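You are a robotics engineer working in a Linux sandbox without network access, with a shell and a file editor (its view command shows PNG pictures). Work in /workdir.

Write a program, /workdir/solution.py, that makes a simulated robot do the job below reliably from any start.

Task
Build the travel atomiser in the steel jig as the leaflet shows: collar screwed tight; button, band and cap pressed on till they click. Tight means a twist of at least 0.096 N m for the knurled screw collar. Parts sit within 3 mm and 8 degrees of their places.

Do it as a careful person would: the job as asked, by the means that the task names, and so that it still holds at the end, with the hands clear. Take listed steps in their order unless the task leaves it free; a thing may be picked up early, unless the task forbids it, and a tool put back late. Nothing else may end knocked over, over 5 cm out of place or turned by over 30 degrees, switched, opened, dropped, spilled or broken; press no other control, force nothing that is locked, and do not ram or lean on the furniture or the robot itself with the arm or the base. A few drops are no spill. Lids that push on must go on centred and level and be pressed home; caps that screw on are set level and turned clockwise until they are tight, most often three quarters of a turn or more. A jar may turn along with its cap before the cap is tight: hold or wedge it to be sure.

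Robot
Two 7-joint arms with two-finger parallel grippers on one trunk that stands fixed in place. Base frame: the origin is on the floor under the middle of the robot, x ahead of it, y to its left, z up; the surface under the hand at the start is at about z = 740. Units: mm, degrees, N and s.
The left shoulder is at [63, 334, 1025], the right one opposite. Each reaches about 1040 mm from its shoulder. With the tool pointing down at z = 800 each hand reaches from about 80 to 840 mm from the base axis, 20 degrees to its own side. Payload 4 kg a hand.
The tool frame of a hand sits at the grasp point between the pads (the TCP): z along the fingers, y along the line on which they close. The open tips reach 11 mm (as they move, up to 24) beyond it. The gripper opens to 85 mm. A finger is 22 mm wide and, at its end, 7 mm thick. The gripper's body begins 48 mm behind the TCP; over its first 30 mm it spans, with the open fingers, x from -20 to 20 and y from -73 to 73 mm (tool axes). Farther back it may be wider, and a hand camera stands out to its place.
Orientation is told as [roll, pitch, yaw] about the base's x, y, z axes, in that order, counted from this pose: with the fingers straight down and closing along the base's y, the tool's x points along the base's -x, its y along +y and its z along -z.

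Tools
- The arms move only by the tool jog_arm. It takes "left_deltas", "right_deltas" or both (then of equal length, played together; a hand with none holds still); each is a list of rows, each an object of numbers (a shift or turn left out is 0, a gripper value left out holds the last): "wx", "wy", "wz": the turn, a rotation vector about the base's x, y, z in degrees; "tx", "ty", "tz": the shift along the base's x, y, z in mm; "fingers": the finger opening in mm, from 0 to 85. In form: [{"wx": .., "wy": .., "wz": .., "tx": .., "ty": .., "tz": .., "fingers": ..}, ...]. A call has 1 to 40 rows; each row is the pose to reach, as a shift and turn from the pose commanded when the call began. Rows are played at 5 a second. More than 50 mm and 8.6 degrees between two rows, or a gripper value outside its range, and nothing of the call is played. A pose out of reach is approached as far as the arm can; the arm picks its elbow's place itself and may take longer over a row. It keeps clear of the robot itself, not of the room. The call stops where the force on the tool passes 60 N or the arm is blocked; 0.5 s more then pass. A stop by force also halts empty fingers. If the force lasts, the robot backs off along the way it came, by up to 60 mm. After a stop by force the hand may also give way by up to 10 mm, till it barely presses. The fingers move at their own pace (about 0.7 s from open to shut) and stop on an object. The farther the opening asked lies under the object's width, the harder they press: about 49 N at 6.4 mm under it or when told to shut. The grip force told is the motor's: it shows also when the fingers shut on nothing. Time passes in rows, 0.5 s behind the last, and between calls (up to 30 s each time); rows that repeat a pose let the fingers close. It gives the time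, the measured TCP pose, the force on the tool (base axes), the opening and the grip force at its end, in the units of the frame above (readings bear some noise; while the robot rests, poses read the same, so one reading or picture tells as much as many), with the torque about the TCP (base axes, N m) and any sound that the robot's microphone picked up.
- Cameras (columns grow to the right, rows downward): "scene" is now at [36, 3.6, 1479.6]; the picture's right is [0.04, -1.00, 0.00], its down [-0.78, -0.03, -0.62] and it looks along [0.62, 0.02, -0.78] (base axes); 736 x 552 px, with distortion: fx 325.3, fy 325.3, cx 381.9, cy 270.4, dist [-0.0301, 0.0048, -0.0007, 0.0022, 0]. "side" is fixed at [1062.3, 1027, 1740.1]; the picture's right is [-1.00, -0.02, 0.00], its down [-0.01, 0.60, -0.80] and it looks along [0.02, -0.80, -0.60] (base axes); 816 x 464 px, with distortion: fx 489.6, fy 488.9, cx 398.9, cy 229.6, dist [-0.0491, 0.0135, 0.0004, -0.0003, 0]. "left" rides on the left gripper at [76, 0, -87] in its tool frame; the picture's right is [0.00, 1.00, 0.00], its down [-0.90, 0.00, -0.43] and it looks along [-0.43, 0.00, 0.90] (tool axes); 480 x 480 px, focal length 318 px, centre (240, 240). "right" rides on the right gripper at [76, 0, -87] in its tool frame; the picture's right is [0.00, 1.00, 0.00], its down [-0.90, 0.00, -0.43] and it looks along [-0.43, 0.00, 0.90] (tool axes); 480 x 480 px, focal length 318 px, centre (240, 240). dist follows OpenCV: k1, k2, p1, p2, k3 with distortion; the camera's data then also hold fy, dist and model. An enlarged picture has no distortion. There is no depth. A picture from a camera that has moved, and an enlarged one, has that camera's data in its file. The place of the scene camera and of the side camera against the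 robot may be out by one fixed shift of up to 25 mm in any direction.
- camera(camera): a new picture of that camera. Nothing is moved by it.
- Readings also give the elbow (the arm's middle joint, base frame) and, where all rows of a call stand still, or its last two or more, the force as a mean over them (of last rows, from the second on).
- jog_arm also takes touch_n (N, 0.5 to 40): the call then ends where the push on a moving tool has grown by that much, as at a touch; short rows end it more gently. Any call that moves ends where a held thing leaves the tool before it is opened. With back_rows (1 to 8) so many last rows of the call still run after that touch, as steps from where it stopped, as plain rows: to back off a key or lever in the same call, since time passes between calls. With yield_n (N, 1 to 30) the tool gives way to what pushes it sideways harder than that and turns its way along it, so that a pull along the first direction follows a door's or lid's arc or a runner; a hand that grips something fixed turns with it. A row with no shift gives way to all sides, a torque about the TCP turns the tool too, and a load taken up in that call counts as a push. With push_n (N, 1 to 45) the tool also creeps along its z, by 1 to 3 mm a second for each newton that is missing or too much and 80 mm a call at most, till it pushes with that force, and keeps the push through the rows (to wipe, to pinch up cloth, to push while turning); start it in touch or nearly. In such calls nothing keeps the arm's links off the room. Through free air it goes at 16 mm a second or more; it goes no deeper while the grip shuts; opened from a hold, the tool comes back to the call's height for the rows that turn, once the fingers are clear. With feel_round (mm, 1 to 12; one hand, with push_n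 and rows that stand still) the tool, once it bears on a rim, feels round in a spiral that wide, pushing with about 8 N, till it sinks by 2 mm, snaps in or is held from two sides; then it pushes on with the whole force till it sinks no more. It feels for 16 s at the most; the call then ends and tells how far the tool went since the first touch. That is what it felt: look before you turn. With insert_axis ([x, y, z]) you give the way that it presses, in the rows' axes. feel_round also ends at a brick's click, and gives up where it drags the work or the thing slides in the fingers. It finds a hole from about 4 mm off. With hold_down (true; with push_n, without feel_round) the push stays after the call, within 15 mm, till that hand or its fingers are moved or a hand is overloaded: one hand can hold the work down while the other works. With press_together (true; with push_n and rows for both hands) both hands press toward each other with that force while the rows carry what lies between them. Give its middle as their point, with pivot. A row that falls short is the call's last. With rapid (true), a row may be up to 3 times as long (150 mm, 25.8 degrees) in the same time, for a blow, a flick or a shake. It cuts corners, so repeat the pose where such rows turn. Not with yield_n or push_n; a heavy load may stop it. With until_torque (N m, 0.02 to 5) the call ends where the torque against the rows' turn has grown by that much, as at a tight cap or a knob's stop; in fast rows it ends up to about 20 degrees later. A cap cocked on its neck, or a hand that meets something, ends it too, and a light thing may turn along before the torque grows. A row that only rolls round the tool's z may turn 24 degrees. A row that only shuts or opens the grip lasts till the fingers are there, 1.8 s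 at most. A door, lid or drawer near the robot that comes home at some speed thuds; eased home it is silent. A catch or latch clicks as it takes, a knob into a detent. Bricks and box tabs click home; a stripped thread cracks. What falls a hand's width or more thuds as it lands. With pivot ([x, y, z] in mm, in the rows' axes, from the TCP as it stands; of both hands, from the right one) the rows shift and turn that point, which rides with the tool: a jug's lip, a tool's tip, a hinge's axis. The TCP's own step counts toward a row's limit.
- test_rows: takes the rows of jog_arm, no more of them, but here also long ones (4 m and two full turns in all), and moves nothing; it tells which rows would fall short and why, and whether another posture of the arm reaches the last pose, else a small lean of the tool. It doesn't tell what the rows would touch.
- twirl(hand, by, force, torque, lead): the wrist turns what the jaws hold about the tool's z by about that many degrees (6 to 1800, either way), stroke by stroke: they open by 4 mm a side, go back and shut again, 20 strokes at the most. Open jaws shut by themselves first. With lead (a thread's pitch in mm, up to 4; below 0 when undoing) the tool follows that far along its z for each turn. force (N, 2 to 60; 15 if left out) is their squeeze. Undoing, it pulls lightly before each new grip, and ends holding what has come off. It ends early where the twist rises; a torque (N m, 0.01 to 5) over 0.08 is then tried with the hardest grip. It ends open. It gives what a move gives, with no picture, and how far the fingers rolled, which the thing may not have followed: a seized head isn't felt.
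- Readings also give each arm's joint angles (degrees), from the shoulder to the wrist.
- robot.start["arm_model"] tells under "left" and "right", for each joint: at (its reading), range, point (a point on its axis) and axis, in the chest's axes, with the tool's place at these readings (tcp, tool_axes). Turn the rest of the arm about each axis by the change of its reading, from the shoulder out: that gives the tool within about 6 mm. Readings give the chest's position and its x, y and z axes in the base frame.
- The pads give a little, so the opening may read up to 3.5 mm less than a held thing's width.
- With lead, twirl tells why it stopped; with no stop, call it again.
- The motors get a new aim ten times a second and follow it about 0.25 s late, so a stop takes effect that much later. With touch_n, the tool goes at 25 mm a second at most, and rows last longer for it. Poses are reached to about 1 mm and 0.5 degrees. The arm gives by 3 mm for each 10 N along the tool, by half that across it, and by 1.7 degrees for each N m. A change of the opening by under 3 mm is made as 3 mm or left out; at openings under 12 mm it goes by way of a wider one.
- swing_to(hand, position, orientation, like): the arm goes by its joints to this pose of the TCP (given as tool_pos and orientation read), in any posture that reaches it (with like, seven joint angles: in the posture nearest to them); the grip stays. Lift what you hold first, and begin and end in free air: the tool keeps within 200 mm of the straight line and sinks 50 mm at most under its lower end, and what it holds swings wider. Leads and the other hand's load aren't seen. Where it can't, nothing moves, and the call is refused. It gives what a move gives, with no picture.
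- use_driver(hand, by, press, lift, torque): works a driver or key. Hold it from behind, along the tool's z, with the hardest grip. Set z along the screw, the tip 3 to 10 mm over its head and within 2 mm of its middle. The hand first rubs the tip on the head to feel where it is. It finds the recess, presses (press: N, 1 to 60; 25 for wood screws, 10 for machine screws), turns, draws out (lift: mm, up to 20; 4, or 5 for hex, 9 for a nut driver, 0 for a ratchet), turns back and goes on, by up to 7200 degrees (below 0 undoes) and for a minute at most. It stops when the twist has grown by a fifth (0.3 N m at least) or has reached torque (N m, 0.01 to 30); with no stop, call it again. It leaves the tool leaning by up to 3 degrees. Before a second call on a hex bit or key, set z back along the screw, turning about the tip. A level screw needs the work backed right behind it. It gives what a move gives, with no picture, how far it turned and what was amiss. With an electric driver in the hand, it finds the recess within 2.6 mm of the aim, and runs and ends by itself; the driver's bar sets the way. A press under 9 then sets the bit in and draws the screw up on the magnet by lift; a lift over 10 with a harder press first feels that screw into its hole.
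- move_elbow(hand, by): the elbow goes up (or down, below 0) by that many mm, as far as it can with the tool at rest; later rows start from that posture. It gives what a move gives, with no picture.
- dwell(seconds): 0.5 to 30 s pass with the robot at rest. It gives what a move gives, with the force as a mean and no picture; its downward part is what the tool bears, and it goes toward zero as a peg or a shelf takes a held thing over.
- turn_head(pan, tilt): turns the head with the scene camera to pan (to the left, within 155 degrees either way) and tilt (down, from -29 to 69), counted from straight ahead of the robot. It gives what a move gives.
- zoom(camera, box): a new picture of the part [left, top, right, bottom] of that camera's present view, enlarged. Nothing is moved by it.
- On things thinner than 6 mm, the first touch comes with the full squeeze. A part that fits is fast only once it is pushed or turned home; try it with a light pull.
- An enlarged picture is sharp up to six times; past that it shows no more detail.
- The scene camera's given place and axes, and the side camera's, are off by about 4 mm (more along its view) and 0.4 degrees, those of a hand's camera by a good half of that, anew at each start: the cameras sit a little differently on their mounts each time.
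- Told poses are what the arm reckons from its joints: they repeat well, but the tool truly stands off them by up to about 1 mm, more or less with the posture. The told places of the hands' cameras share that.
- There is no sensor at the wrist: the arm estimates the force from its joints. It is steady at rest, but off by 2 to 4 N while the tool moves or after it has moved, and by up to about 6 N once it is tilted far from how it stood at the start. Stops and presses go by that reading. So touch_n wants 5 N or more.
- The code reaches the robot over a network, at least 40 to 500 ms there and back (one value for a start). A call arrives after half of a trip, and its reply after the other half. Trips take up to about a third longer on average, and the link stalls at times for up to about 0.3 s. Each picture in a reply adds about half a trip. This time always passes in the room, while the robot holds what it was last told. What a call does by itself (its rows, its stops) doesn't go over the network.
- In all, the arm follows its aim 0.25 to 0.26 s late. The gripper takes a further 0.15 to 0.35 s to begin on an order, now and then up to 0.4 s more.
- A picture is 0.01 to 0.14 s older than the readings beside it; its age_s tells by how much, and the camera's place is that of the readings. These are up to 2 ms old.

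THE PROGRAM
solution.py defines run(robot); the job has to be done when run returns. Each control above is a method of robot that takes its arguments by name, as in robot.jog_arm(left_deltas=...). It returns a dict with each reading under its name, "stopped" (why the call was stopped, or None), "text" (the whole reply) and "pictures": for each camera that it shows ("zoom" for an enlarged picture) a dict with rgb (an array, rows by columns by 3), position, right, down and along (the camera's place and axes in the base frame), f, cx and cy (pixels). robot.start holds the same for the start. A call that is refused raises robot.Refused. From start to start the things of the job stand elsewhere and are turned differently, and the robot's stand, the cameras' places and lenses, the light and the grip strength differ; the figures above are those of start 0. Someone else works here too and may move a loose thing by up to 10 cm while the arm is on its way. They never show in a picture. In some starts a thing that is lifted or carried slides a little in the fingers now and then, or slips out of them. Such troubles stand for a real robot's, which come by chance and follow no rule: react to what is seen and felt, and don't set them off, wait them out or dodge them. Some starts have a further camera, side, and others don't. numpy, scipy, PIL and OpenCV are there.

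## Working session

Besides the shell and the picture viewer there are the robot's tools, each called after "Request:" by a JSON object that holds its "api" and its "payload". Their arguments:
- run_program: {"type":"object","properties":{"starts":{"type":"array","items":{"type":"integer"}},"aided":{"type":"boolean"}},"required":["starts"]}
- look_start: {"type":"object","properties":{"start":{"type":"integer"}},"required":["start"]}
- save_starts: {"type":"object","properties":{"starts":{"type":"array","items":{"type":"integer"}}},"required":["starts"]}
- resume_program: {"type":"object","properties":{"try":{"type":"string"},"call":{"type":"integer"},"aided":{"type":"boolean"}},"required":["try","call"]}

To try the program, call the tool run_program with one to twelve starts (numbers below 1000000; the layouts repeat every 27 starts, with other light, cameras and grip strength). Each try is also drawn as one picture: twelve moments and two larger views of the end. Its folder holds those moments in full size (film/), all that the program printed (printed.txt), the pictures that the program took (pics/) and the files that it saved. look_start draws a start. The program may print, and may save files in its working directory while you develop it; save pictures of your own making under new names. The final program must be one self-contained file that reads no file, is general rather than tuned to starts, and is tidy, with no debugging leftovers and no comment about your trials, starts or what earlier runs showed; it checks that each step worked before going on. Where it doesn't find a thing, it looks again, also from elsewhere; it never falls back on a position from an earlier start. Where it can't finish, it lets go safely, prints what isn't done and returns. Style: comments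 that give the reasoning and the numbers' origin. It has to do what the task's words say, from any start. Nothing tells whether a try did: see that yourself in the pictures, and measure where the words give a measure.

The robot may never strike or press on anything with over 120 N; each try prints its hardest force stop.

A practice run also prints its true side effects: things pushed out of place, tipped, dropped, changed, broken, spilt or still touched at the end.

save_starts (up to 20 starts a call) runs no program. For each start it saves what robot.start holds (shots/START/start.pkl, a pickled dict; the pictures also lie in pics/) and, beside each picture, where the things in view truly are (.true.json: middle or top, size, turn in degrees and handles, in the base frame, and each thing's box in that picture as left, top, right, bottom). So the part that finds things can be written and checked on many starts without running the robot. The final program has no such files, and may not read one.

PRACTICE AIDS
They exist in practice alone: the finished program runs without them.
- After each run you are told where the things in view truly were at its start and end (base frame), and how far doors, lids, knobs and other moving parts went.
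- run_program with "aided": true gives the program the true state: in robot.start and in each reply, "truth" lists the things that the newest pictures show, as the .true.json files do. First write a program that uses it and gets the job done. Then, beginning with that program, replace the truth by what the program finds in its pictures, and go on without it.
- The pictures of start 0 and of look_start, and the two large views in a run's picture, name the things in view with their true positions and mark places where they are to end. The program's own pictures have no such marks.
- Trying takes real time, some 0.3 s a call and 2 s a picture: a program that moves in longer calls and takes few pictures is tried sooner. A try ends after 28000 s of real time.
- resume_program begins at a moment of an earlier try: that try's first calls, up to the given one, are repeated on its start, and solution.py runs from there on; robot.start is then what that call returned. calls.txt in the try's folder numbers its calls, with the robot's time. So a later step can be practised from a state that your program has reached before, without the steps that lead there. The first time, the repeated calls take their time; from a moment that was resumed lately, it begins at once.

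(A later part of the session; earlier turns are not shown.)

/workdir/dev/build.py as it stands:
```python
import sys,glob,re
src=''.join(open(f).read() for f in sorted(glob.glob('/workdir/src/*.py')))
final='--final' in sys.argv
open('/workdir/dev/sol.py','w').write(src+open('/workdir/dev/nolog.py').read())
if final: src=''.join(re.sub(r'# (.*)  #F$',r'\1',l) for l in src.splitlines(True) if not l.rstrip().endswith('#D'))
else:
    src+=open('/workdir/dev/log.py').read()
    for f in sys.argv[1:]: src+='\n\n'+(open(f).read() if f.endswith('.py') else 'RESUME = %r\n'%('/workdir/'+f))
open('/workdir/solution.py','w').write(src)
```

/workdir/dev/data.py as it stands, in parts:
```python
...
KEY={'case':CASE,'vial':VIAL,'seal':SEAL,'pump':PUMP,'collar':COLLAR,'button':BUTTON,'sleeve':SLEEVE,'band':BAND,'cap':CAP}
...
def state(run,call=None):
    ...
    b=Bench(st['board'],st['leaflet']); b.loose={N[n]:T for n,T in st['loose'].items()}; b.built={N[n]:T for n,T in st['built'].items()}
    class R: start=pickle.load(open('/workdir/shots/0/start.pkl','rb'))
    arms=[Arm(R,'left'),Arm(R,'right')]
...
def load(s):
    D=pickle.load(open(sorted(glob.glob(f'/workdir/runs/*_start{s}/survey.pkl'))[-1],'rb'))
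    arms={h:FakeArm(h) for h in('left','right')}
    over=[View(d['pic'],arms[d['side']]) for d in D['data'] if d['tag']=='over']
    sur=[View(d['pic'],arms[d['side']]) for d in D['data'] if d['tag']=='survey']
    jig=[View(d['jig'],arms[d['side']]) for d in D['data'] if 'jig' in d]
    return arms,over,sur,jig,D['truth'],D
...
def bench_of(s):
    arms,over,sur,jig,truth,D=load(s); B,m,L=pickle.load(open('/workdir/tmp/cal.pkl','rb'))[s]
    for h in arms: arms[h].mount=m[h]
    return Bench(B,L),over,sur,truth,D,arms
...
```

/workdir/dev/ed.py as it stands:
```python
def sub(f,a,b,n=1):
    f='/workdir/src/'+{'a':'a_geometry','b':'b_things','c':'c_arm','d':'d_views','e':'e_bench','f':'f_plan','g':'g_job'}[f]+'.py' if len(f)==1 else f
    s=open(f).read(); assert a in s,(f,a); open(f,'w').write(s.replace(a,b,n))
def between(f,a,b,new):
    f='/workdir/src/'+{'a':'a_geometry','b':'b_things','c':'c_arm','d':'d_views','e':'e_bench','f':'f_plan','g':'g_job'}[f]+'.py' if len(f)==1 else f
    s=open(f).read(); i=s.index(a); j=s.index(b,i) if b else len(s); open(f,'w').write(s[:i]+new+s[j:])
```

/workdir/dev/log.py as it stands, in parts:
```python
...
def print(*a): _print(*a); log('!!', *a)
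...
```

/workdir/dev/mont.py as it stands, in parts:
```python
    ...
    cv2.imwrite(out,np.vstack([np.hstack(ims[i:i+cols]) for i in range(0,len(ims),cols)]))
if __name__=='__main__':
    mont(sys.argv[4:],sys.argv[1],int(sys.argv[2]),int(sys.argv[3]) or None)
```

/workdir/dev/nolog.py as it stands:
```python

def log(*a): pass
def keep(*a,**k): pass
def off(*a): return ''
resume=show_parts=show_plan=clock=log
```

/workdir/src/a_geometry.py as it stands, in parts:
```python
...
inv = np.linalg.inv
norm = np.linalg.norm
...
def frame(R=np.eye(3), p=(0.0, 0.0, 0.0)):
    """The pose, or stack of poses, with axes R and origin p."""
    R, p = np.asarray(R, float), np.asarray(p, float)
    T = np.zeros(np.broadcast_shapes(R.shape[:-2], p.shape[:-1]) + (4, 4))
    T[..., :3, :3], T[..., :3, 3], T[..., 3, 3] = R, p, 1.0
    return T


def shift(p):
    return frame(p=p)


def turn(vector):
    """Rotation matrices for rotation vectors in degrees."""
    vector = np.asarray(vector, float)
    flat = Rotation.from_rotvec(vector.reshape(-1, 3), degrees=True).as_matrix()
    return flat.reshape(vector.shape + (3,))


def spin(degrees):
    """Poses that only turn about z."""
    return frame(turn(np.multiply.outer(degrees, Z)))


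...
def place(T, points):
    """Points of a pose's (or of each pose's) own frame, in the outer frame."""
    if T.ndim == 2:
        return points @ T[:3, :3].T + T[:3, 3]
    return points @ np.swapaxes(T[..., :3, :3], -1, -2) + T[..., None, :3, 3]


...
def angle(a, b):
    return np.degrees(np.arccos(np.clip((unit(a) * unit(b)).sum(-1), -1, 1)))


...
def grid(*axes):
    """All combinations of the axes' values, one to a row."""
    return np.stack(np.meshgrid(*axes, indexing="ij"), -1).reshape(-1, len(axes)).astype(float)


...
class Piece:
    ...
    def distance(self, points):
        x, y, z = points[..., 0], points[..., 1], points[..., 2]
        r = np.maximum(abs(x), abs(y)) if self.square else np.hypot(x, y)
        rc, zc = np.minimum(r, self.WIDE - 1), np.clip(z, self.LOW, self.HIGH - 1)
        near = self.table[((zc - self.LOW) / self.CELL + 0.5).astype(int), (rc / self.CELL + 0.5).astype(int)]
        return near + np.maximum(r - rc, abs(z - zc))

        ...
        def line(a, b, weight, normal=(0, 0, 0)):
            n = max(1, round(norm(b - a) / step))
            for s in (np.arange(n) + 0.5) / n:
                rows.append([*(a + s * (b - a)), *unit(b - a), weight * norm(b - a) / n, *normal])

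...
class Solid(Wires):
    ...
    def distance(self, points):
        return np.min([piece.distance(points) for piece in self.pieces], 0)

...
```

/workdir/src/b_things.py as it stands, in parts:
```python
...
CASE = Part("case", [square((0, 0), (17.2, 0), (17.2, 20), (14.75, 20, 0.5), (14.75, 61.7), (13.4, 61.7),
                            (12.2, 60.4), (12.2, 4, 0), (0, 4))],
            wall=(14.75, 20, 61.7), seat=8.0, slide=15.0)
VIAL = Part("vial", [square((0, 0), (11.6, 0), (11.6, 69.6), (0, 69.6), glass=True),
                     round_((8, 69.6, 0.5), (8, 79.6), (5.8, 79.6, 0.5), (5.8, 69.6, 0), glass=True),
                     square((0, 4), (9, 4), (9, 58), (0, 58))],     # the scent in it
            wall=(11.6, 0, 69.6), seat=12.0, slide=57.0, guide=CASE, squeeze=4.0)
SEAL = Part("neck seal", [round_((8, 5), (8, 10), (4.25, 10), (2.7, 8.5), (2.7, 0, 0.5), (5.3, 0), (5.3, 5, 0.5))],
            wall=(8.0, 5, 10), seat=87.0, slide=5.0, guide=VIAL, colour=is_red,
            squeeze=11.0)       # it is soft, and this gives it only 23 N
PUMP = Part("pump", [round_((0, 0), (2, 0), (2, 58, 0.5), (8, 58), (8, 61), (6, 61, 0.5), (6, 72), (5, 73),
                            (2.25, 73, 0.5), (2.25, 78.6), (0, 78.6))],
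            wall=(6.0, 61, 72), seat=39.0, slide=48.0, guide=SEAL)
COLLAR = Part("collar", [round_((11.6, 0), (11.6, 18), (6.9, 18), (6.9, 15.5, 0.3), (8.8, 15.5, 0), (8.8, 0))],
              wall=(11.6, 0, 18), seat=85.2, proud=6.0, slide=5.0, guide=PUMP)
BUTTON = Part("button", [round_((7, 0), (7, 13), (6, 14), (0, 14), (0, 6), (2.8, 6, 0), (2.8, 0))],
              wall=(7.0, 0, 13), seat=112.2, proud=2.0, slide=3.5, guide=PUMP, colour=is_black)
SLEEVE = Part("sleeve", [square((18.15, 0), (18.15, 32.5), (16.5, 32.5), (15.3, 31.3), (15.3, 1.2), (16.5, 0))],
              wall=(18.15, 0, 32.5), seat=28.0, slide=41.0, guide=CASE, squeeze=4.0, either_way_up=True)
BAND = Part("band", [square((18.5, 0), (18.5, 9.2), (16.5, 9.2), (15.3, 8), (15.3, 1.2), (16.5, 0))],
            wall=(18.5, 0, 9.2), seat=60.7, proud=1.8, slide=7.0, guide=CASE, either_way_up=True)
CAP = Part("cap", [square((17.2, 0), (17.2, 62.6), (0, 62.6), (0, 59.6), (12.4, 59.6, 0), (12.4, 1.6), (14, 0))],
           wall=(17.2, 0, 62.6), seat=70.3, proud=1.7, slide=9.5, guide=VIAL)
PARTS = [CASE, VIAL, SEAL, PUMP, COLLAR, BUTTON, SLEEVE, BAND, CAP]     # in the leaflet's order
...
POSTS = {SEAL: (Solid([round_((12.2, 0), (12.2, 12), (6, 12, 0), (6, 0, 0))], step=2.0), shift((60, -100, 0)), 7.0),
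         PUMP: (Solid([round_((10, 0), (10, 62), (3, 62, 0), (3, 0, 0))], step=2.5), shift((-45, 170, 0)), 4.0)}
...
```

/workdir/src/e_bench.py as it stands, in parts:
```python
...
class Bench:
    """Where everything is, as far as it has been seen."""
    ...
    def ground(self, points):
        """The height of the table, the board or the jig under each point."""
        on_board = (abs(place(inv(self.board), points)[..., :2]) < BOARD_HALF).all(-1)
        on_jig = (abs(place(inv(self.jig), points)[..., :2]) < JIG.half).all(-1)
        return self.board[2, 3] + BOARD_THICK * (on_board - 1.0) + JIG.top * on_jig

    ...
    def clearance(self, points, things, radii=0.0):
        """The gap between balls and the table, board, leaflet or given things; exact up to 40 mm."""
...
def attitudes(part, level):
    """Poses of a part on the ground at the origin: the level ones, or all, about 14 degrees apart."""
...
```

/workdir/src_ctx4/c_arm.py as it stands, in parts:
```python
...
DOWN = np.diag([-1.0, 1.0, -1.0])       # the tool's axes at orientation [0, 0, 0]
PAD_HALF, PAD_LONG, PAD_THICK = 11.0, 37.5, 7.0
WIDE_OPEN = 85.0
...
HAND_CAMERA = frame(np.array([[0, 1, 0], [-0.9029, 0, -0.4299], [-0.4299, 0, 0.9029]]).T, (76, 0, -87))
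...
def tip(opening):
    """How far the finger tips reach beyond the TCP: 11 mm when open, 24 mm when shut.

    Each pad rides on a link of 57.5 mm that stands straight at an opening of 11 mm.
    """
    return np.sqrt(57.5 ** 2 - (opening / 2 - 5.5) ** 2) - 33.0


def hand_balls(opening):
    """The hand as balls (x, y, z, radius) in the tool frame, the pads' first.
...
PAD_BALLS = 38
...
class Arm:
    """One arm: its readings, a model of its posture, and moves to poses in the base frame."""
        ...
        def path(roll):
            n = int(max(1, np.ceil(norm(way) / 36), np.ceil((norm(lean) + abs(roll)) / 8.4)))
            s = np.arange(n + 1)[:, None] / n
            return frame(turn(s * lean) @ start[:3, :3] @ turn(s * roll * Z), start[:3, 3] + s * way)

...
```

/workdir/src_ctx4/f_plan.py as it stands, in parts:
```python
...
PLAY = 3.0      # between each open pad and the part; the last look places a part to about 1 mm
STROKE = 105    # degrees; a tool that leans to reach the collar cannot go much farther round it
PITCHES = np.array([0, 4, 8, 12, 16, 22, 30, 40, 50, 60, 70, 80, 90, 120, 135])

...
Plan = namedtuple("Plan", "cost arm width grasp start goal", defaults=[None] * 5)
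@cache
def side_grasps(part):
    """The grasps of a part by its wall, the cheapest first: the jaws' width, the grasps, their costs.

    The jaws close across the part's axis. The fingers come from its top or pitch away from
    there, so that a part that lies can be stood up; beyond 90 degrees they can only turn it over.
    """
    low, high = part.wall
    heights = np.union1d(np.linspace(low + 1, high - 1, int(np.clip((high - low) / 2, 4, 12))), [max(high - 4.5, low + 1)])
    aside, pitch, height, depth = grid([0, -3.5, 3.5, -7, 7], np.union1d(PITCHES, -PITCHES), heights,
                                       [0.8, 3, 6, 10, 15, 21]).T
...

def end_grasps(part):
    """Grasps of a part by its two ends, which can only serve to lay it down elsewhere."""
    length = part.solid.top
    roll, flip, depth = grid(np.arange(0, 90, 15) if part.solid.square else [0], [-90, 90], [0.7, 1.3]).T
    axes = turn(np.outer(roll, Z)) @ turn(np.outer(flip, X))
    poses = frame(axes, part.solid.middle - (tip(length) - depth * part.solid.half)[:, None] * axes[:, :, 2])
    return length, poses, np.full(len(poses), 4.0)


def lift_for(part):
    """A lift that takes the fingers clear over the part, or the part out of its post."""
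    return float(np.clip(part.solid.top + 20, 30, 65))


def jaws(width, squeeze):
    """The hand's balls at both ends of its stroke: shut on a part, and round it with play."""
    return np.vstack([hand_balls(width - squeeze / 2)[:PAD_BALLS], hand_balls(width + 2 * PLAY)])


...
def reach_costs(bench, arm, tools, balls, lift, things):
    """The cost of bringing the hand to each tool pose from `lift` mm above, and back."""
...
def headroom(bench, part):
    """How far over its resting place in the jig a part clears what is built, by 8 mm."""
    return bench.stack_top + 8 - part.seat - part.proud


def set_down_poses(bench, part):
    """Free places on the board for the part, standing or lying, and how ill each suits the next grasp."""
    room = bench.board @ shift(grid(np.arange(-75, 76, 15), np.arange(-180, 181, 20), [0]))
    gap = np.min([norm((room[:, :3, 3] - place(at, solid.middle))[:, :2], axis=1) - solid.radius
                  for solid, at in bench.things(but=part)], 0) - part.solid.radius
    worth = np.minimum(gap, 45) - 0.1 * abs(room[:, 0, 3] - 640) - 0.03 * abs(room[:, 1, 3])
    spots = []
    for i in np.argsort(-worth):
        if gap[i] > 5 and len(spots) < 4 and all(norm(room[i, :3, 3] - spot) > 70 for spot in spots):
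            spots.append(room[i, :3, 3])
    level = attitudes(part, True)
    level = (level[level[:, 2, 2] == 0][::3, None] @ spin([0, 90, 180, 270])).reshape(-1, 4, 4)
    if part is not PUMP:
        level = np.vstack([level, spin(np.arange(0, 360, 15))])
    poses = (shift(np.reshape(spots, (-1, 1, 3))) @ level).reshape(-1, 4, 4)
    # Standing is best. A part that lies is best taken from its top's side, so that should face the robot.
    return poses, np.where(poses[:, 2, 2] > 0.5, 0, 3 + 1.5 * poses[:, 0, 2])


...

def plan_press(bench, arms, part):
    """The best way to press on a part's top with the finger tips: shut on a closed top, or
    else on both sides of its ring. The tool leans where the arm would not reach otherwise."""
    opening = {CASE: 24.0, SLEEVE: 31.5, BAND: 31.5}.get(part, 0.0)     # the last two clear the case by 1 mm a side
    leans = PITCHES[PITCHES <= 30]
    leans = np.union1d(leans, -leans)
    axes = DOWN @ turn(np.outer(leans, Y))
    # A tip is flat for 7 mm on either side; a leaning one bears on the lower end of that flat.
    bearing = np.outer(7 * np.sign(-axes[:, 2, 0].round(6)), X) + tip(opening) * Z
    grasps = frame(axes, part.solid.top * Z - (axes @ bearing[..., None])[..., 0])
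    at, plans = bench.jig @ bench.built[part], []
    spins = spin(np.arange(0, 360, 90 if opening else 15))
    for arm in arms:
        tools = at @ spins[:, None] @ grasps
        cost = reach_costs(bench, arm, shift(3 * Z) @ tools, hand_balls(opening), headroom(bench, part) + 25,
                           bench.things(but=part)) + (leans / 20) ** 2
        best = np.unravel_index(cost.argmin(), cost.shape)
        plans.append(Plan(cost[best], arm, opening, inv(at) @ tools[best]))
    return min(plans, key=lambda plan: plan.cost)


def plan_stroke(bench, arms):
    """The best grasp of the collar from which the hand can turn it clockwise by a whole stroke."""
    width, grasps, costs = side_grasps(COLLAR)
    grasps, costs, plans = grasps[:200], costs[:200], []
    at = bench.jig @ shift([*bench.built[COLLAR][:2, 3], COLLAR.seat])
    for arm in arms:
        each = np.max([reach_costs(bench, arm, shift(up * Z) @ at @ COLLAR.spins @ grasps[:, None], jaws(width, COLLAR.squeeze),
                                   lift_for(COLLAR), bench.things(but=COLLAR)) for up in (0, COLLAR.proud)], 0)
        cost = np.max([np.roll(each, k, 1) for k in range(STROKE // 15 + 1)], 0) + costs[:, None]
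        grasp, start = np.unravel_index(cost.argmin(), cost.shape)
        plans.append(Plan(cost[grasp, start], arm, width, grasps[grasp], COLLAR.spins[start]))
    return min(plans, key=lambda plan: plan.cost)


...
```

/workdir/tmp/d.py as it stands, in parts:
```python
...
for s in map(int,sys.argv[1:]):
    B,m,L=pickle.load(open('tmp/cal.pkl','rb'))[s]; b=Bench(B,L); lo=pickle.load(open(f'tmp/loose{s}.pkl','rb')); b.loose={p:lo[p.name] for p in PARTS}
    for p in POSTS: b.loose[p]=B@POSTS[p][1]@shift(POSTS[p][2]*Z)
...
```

```bash
cd /workdir; cat > tmp/e2.py <<'E'
import sys; sys.path.insert(0,'/workdir/dev')
from ed import *
between('f','@cache\ndef side_grasps','def end_grasps','''def under_pads(part, grasps):
    """Points of the part's wall, and which of them the pads cover. A round wall touches on a line."""
    across = np.arange(1 - part.width / 2, part.width / 2, 2) if part.solid.square else [0]
    wall = grid(across, [0], np.arange(part.wall[0] + 0.25, part.wall[1], 0.5))
    x, _, z = np.moveaxis(place(inv(grasps), wall), -1, 0)
    return wall, (abs(x) < PAD_HALF - 0.5) & (z < tip(part.width) - 0.3) & (z > tip(part.width) - PAD_LONG + 3)


def pitch_of(grasps):
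    return np.degrees(np.arctan2(grasps[..., 0, 2], -grasps[..., 2, 2])).round()


@cache
def side_grasps(part):
    """The grasps of a part by its wall, the cheapest first: the jaws' width, the grasps, their costs.

    The jaws close across the part's axis. The fingers come from its top or pitch away from
    there, so that a part that lies can be stood up; beyond 90 degrees they can only turn it over.
    """
    low, high = part.wall
    heights = np.union1d(np.linspace(low + 1, high - 1, int(np.clip((high - low) / 2, 4, 12))), [max(high - 4.5, low + 1)])
    aside, pitch, height, depth = grid([0, -3.5, 3.5, -7, 7, -9, 9], np.union1d(PITCHES, -PITCHES), heights,
                                       [0.8, 3, 6, 10, 15, 21]).T
    axes = DOWN @ turn(np.outer(pitch, Y))
    offsets = np.stack([aside, 0 * aside, depth - tip(part.width)], 1)
    poses = frame(axes, np.outer(height, Z) + (axes @ offsets[..., None])[..., 0])
    cell = min((high - low) / 20 + 0.5, 2)
    _, distinct = np.unique(np.c_[pitch, np.round(poses[:, :3, 3] / cell)], axis=0, return_index=True)
    poses, pitch, aside = poses[distinct], pitch[distinct], aside[distinct]

    # How much of the wall the pads cover, 16 mm of its length being plenty.
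    wall, covered = under_pads(part, poses)
    cover = np.minimum(covered.sum(1) / (2 * min(high - low, 16) * (10 if part.solid.square else 1)), 1)
    lever = norm(covered @ wall / np.maximum(covered.sum(1), 1)[:, None] - part.solid.middle, axis=1)

    # The pads must stay 1.5 mm from a step in the wall, and the rest of the hand off the part.
    balls = hand_balls(part.width)
    gap = np.min([part.solid.distance(place(poses, balls[:, :3]) + dz * Z) for dz in (-1.5, 1.5)], 0) - balls[:, 3]

    # Seen from straight over its top, a part shows little of how it is tilted in the fingers.
    end_on = angle(place(poses, HAND_CAMERA[None, :3, 3])[:, 0] - part.solid.middle, Z) < 15
    cost = (pitch / 50) ** 2 + 4 * (1 - cover) ** 2 + (lever / 60) ** 2 + (aside / 7) ** 2 + 0.4 * end_on
    order = [i for i in np.argsort(cost) if gap[i].min() > -0.3 and cover[i] > 0.33]
    return part.width, poses[order], cost[order]


def best_of_each_pitch(grasps, costs, count):
    """The indices of the cheapest possible grasps at each pitch."""
    order = np.argsort(costs)[:np.isfinite(costs).sum()]
    return [i for pitch in np.union1d(PITCHES, -PITCHES) for i in order[pitch_of(grasps[order]) == pitch][:count]]


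''')
between('f','def set_down_poses','def plan_press','''def lift_in_jig(bench, part):
    return max(headroom(bench, part) + 10, lift_for(part))


def free_spots(bench, part):
    """Up to four places on the board, well apart, with room round them and in easy reach."""
    room = place(bench.board, grid(np.arange(-75, 76, 15), np.arange(-180, 181, 20), [0]))
    gap = np.min([norm((room - place(at, solid.middle))[:, :2], axis=1) - solid.radius
                  for solid, at in bench.things(but=part)], 0) - part.solid.radius
    worth = np.minimum(gap, 45) - 0.1 * abs(room[:, 0] - 640) - 0.03 * abs(room[:, 1])
    spots = []
    for i in np.argsort(-worth):
        if gap[i] > 5 and len(spots) < 4 and all(norm(room[i] - spot) > 70 for spot in spots):
            spots.append(room[i])
    return np.reshape(spots, (-1, 1, 3))


def prospects(bench, arms, part, lying, standing):
    """For each lying pose of a part, the cost of going on from there: into the jig, or onto its foot."""
    width, grasps, costs = side_grasps(part)
    balls, things = jaws(width, part.squeeze), bench.things(but=part)
    depth = -np.sign(-pitch_of(grasps))[:, None] * place(grasps, balls[:, :3])[..., 0] + balls[:, 3]
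    off_ground = (depth.max(1) < part.solid.half - 1) & (abs(pitch_of(grasps)) <= 90)
    grasps, costs = grasps[off_ground], costs[off_ground]
    seats = bench.jig @ shift((part.seat + part.proud) * Z) @ spin([0, 90, 180, 270])
    best = np.full(len(lying), HOPELESS)
    for arm in arms:
        onward = reach_costs(bench, arm, seats @ grasps[:, None], balls, lift_in_jig(bench, part), things).min(1)
        if len(standing):
            stood = reach_costs(bench, arm, standing @ grasps[:, None], balls, lift_for(part), things).min(1)
            onward = np.minimum(onward, stood + HANDLING + 1)
        for i in best_of_each_pitch(grasps, costs + onward, 3):
            tools = lying[:, None] @ spin([0, 180]) @ grasps[i]
            best = np.minimum(best, costs[i] + onward[i] + reach_costs(bench, arm, tools, balls, lift_for(part), things).min(1))
    return best


def set_down_poses(bench, arms, part):
    """Poses on the board for the part, standing or lying, and the cost of going on from each.

    Where the fingers would meet the board first, the part may be let fall the last few mm.
    """
    spots, level = shift(free_spots(bench, part)), attitudes(part, True)
    standing = spots @ spin(np.arange(0, 360 * (part is not PUMP), 30))
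    lying = (spots @ level[level[:, 2, 2] == 0][::3]).reshape(-1, 4, 4)
    costs = np.repeat(prospects(bench, arms, part, lying, standing[:2, ::3].reshape(-1, 4, 4)), 4)
    lying = (lying[:, None] @ spin([0, 90, 180, 270])).reshape(-1, 4, 4)
    standing = standing.reshape(-1, 4, 4)
    return np.vstack([standing, lying]), HANDLING + np.r_[np.ones(len(standing)), costs]


def plan_move(bench, arms, part, into_jig):
    """The best way to take a part from where it lies, into the jig or else to a free place."""
    starts, things, kinds = bench.loose[part] @ part.twins, bench.things(but=part), [side_grasps(part)]
    if into_jig:
        goals, extra = bench.jig @ shift((part.seat + part.proud) * Z) @ part.spins, np.zeros(1)
        lift = lift_in_jig(bench, part)
    else:
        (goals, extra), lift = set_down_poses(bench, arms, part), lift_for(part)
        if part.solid.top + 2 * PLAY < WIDE_OPEN and part is not PUMP:
            kinds.append(end_grasps(part))
    best = Plan(np.inf)
    for width, grasps, costs in kinds if len(goals) else []:
        balls, costs = jaws(width, part.squeeze), costs + extra.min()
        for batch, arm in product(np.array_split(np.arange(len(costs)), len(costs) // 50 + 1), arms):
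            if costs[batch[0]] < best.cost:
                taking = costs[batch, None] + reach_costs(bench, arm, starts @ grasps[batch, None], balls, lift_for(part), things)
                for i in np.argsort(taking.min(1))[:None if into_jig else 3]:
                    if taking[i].min() < best.cost:
                        total = taking[i].min() + extra - extra.min()
                        total = total + reach_costs(bench, arm, goals @ grasps[batch[i]], balls, lift, things)
                        if total.min() < best.cost:
                            best = Plan(total.min(), arm, width, grasps[batch[i]], starts[taking[i].argmin()], goals[total.argmin()])
    return best


''')
sub('f','''PITCHES = np''','''HANDLING = 2.5  # the cost of setting a part down on the way and taking it up again
HOPELESS = 15.0     # that of a pose from which no way on is known
PITCHES = np''')
sub('f','''    grasps, costs, plans = grasps[:200], costs[:200], []
''','''    over_foot = place(grasps, hand_balls(width)[:PAD_BALLS, :3])[..., 2].min(1) > 1
    few = best_of_each_pitch(grasps, np.where(over_foot, costs, np.inf), 4)
    grasps, costs, plans = grasps[few], costs[few], []
''')
E
python tmp/e2.py; python dev/build.py; cat > tmp/stress.py <<'E'
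import sys; sys.path.insert(0,'/workdir/dev')
from data import *
class R: start=pickle.load(open('shots/0/start.pkl','rb'))
arms=[Arm(R,'left'),Arm(R,'right')]
CAL=pickle.load(open('tmp/cal.pkl','rb'))
def bench(s,part):
    B,m,L=CAL[s]; B=B.copy(); B[2,3]=752; b=Bench(B,L); lo=pickle.load(open(f'tmp/loose{s}.pkl','rb')); b.loose={p:lo[p.name] for p in PARTS}
    for p in POSTS: b.loose[p]=B@POSTS[p][1]@shift(POSTS[p][2]*Z)
    for p in PARTS[:PARTS.index(part)]: del b.loose[p]; b.built[p]=shift(p.seat*Z)
    return b
def rest(b,part,xy,tilt,yaw):
    T=spin(yaw)@frame(turn(tilt*Y)); h=place(T,part.solid.hull); mid=place(T,part.solid.middle)
    T=shift([xy[0]-mid[0],xy[1]-mid[1],-h[:,2].min()])@T
    h=place(T,part.solid.hull); return shift((b.ground(h)-h[:,2]).max()*Z)@T
TILTS={CASE:[93,180],VIAL:[90],SEAL:[0,180,90,118],PUMP:[101],COLLAR:[90,180],BUTTON:[90,180],SLEEVE:[90],BAND:[0,90],CAP:[90,180]}
def chain(b,part):
    o=''
    for moves in range(4):
        d=plan_move(b,arms,part,True)
        if d.cost>HANDLING+1.5:
            a=plan_move(b,arms,part,False)
            if a.cost+2*moves<d.cost:
                o+=' aside %.1f(w%.0f p%.0f t%.0f)'%(a.cost,a.width,pitch_of(a.grasp),angle(a.goal[:3,2],Z)); b.loose[part]=a.goal; continue
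        if not np.isfinite(d.cost): return o+' STUCK'
        return o+' jig %.1f p%.0f'%(d.cost,pitch_of(d.grasp))
    return o+' LOOP'
if __name__=='__main__':
    rng=np.random.default_rng(int(sys.argv[1])); names=sys.argv[3:] or list(KEY)
    for n in names:
        part=KEY[n]
        for tilt in TILTS[part]:
            for k in range(int(sys.argv[2])):
                s=int(rng.choice(list(CAL))); b=bench(s,part); c=b.loose[part][:2,3]
                for tries in range(99):
                    T=rest(b,part,c+rng.normal(size=2)*30,tilt,rng.uniform(0,360)); h=place(T,part.solid.hull)
                    if b.clearance(h,b.things(but=part)).min()>-0.5 and np.ptp(b.ground(h))<1 and b.ground(h).max()<760: break
                b.loose[part]=T; t=time.time()
                print('%s t%d L%d'%(n,tilt,s),place(T,part.solid.middle)[:2].round(),chain(b,part),'%.0fs'%(time.time()-t),flush=True)
E
export OMP_NUM_THREADS=1 OPENBLAS_NUM_THREADS=1; (timeout 550 python tmp/stress.py 1 2 case vial seal pump > tmp/s1.txt 2>&1 &  timeout 550 python tmp/stress.py 1 2 collar button sleeve band cap > tmp/s2.txt 2>&1; wait); cat tmp/s1.txt tmp/s2.txt
```

```text
case t93 L8 [713. 138.]  aside 7.6(w30 p-90 t90) jig 0.4 p22 4s
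case t93 L8 [715. 141.]  aside 6.6(w30 p-90 t90) jig 0.4 p22 4s
case t180 L2 [ 589. -160.]  aside 9.0(w30 p120 t90) jig 0.5 p30 3s
case t180 L7 [570. -25.]  aside 9.3(w30 p120 t90) jig 0.8 p40 3s
vial t90 L3 [ 525. -301.]  aside 7.3(w23 p-60 t0) jig 1.8 p-16 11s
vial t90 L8 [713.  87.]  jig 4.7 p70 7s
seal t0 L15 [741.  11.]  jig 0.8 p-12 1s
seal t0 L15 [792. -43.]  jig 1.7 p-22 1s
seal t180 L18 [548.  99.]  STUCK 3s
seal t180 L18 [594.  79.]  STUCK 4s
seal t90 L24 [575.  86.]  jig 3.7 p22 4s
seal t90 L3 [ 723. -182.]  aside 9.6(w10 p180 t90) jig 2.5 p30 3s
seal t118 L24 [611. 130.]  aside 7.2(w16 p60 t90) jig 2.5 p30 6s
seal t118 L18 [578. 141.]  aside 7.9(w16 p-80 t90) jig 2.5 p30 4s
pump t101 L7 [610. 167.]  jig 3.5 p50 1s
pump t101 L11 [681. 297.]  STUCK 2s
collar t90 L8 [ 658. -237.]  jig 3.0 p-70 1s
collar t90 L8 [ 661. -233.]  jig 1.8 p-50 1s
collar t180 L2 [662. 236.]  aside 10.3(w23 p120 t90) jig 1.2 p30 5s
collar t180 L7 [588. 297.]  aside 10.6(w23 p120 t90) jig 1.5 p40 6s
button t90 L7 [656. 102.]  jig 4.2 p-80 9s
button t90 L7 [671. 149.]  jig 3.5 p-80 0s
button t180 L15 [586. 335.]  STUCK 4s
button t180 L24 [ 659. -231.]  STUCK 5s
sleeve t90 L15 [622. 262.]  jig 1.6 p-40 1s
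sleeve t90 L24 [781. -81.]  jig 1.2 p40 1s
band t0 L11 [ 765. -156.]  jig 3.9 p22 1s
band t0 L3 [ 616. -406.]  jig 0.9 p0 0s
band t90 L12 [ 575. -329.]  jig 3.0 p-70 1s
band t90 L15 [ 716. -166.]  jig 2.3 p40 1s
cap t90 L15 [654.  69.]  jig 1.1 p50 2s
cap t90 L3 [ 625. -216.]  jig 1.1 p-50 0s
cap t180 L11 [623.  41.]  aside 9.0(w34 p120 t90) jig 0.6 p30 8s
cap t180 L1 [628.  94.]  aside 9.2(w34 p-120 t90) jig 0.5 p30 8s
```

```bash
cd /workdir; cat > tmp/e3.py <<'E'
import sys; sys.path.insert(0,'/workdir/dev')
from ed import *
sub('f','''    """Poses on the board for the part, standing or lying, and the cost of going on from each.

    Where the fingers would meet the board first, the part may be let fall the last few mm.
    """''','''    """Poses on the board for the part, standing or lying, and the cost of going on from each."""''')
between('f','def plan_move','def plan_press','''def best_move(bench, arms, part, kind, goals, extra, lift):
    """The cheapest way to bring a part to one of the goals, by a grasp of the given kind."""
    width, grasps, costs = kind
    starts, things, balls = bench.loose[part] @ part.twins, bench.things(but=part), jaws(width, part.squeeze)
    best = Plan(np.inf)
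    for batch, arm in product(np.array_split(np.arange(len(costs)), len(costs) // 50 + 1), arms):
        if costs[batch[0]] + extra.min() < best.cost:
            taking = costs[batch, None] + reach_costs(bench, arm, starts @ grasps[batch, None], balls, lift_for(part), things)
            for i in np.argsort(taking.min(1))[:max(1200 // len(goals), 3)]:
                if taking[i].min() + extra.min() < best.cost:
                    total = taking[i].min() + extra + reach_costs(bench, arm, goals @ grasps[batch[i]], balls, lift, things)
                    if total.min() < best.cost:
                        best = Plan(total.min(), arm, width, grasps[batch[i]], starts[taking[i].argmin()], goals[total.argmin()])
    return best


def plan_into_jig(bench, arms, part):
    goals = bench.jig @ shift((part.seat + part.proud) * Z) @ part.spins
    return best_move(bench, arms, part, side_grasps(part), goals, np.zeros(1), lift_in_jig(bench, part))


def plan_aside(bench, arms, part):
    """The best way to move a part to a free place. If the fingers would meet the board before
    the part does, as when a small one is turned over, it is let fall the last few mm."""
    goals, extra = set_down_poses(bench, arms, part)
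    kinds = [side_grasps(part)]
    if part.solid.top + 2 * PLAY < WIDE_OPEN and part is not PUMP:
        kinds.append(end_grasps(part))
    for fall in (0, 5, 10) if len(goals) else ():
        best = min((best_move(bench, arms, part, kind, shift(fall * Z) @ goals, extra, lift_for(part)) for kind in kinds),
                   key=lambda plan: plan.cost)
        if np.isfinite(best.cost):
            return best
    return Plan(np.inf)


''')
sub('/workdir/tmp/stress.py','plan_move(b,arms,part,True)','plan_into_jig(b,arms,part)')
sub('/workdir/tmp/stress.py','plan_move(b,arms,part,False)','plan_aside(b,arms,part)')
sub('/workdir/tmp/stress.py',"b.loose[part]=a.goal; continue","h=place(a.goal,part.solid.hull)[:,2].min()-752; o+='f%.0f'%h; b.loose[part]=shift(-h*Z)@a.goal; continue")
sub('/workdir/tmp/stress.py',"print('%s t%d L%d'%(n,tilt,s),","print('%s t%d L%d y%.0f'%(n,tilt,s,np.degrees(np.arctan2(T[1,2],T[0,2]))),")
E
python tmp/e3.py; python dev/build.py; export OMP_NUM_THREADS=1 OPENBLAS_NUM_THREADS=1; (timeout 560 python tmp/stress.py 2 7 seal pump vial > tmp/s1.txt 2>&1 &  timeout 560 python tmp/stress.py 2 7 button collar case cap > tmp/s2.txt 2>&1; wait); cat tmp/s1.txt tmp/s2.txt | grep -v "\]  jig"; cat tmp/s1.txt tmp/s2.txt | wc -l
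```

```text
seal t180 L18 y-61 [593. 163.]  aside 14.0(w16 p120 t90)f5 jig 2.6 p22 7s
seal t180 L7 y-172 [698. -31.]  STUCK 7s
seal t180 L8 y-37 [616.  69.]  STUCK 8s
seal t180 L3 y-147 [ 718. -178.]  aside 14.8(w16 p120 t90)f5 jig 3.3 p30 8s
seal t180 L18 y176 [553.  63.]  aside 15.0(w16 p120 t90)f5 jig 2.6 p22 8s
seal t180 L11 y-90 [768.  36.]  STUCK 6s
seal t180 L11 y-178 [744.   5.]  aside 17.9(w16 p135 t90)f10 jig 4.0 p40 8s
seal t90 L11 y107 [793. -13.]  STUCK 9s
seal t90 L24 y40 [580.  83.]  aside 8.0(w16 p-60 t90)f-0 jig 2.5 p30 8s
seal t90 L0 y109 [694. -29.]  aside 9.8(w16 p60 t90)f-0 jig 2.5 p30 8s
seal t90 L11 y19 [707.  18.]  aside 10.2(w16 p-90 t90)f-0 jig 2.5 p30 5s
seal t118 L24 y-163 [606. 134.]  aside 7.8(w16 p-70 t90)f-0 jig 2.6 p22 10s
seal t118 L11 y-142 [750. -50.]  aside 8.9(w16 p80 t90)f-0 jig 2.5 p30 5s
seal t118 L15 y69 [786.  29.]  aside 13.0(w16 p-120 t90)f5 jig 2.5 p30 4s
seal t118 L8 y1 [572. 174.]  aside 8.5(w16 p-90 t90)f0 jig 2.5 p30 4s
seal t118 L11 y74 [781. -38.]  aside 9.8(w16 p80 t90)f-0 jig 2.5 p30 4s
seal t118 L7 y88 [735. -87.]  aside 8.0(w16 p70 t90)f0 jig 2.4 p22 5s
seal t118 L2 y-109 [707. -75.]  aside 7.6(w16 p70 t90)f-0 jig 2.5 p30 6s
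pump t101 L7 y152 [602. 202.]  aside 8.5(w12 p90 t90)f0 jig 1.6 p30 2s
pump t101 L24 y-17 [ 709. -153.]  aside 12.9(w12 p120 t90)f0 jig 1.8 p30 1s
pump t101 L0 y178 [619. 234.]  STUCK 3s
vial t90 L24 y-64 [783.  82.]  aside 12.1(w23 p-120 t90)f-0 jig 3.4 p30 7s
vial t90 L8 y-94 [705.  32.]  aside 4.4(w23 p40 t0)f0 jig 1.0 p0 10s
button t90 L0 y-12 [639. 325.]  STUCK 6s
button t90 L24 y-110 [ 716. -158.]  STUCK 13s
button t180 L3 y73 [ 624. -291.]  aside 11.4(w14 p120 t90)f5 jig 1.8 p40 7s
button t180 L7 y-128 [712. 132.]  aside 11.6(w14 p120 t90)f5 jig 1.7 p40 8s
button t180 L18 y-146 [ 662. -226.]  aside 11.5(w14 p120 t90)f5 jig 2.0 p-40 10s
button t180 L8 y-139 [ 611. -171.]  aside 11.4(w14 p120 t90)f5 jig 2.0 p-50 11s
button t180 L18 y-111 [ 631. -253.]  aside 11.5(w14 p120 t90)f5 jig 2.0 p50 10s
button t180 L11 y36 [637. 360.]  aside 11.4(w14 p120 t90)f5 jig 2.0 p50 8s
button t180 L3 y139 [ 680. -209.]  aside 11.4(w14 p120 t90)f5 jig 1.8 p40 8s
collar t180 L15 y18 [632. 398.]  aside 10.3(w23 p120 t90)f0 jig 1.3 p40 6s
collar t180 L15 y21 [669. 383.]  aside 10.3(w23 p120 t90)f0 jig 1.3 p40 6s
collar t180 L7 y-83 [676. 289.]  aside 10.5(w23 p120 t90)f-0 jig 1.5 p40 7s
collar t180 L12 y-119 [ 684. -227.]  aside 10.5(w23 p120 t90)f0 jig 1.5 p40 6s
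collar t180 L0 y-74 [692. 273.]  aside 10.3(w23 p120 t90)f-0 jig 1.1 p30 6s
collar t180 L2 y31 [622. 277.]  aside 10.3(w23 p120 t90)f-0 jig 1.2 p30 5s
collar t180 L0 y-63 [677. 354.]  aside 10.4(w23 p120 t90)f-0 jig 1.1 p30 6s
case t180 L15 y83 [ 619. -160.]  aside 9.1(w30 p120 t90)f0 jig 0.4 p30 3s
case t180 L1 y32 [ 645. -165.]  aside 11.8(w30 p-135 t90)f0 jig 1.0 p-50 3s
case t180 L0 y-123 [636. -33.]  aside 10.6(w30 p-135 t90)f-0 jig 0.4 p22 3s
case t180 L18 y79 [708. 205.]  aside 9.0(w30 p120 t90)f0 jig 0.6 p30 4s
case t180 L24 y57 [655. 182.]  aside 11.0(w30 p135 t90)f-0 jig 0.7 p40 4s
case t180 L24 y110 [698. 255.]  aside 8.9(w30 p120 t90)f-0 jig 0.4 p30 4s
case t180 L2 y-96 [ 601. -174.]  aside 9.0(w30 p120 t90)f0 jig 0.7 p40 4s
cap t90 L8 y65 [ 802. -175.]  aside 7.7(w63 p-90 t90)f0 jig 0.5 p30 10s
cap t180 L3 y137 [ 616. -174.]  aside 10.6(w34 p-135 t90)f-0 jig 0.7 p40 8s
cap t180 L2 y163 [611.  60.]  aside 9.0(w34 p-120 t90)f-0 jig 0.5 p30 8s
cap t180 L7 y-132 [666. -77.]  aside 9.0(w34 p-120 t90)f-0 jig 0.5 p30 8s
cap t180 L12 y47 [ 660. -238.]  aside 8.9(w34 p-120 t90)f0 jig 0.5 p30 8s
cap t180 L8 y-66 [ 828. -139.]  aside 14.0(w34 p135 t90)f0 jig 0.6 p22 8s
cap t180 L2 y-123 [609.  56.]  aside 8.9(w34 p-120 t90)f-0 jig 0.5 p30 9s
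cap t180 L3 y132 [ 595. -173.]  aside 10.6(w34 p-135 t90)f-0 jig 0.7 p40 8s
98
```

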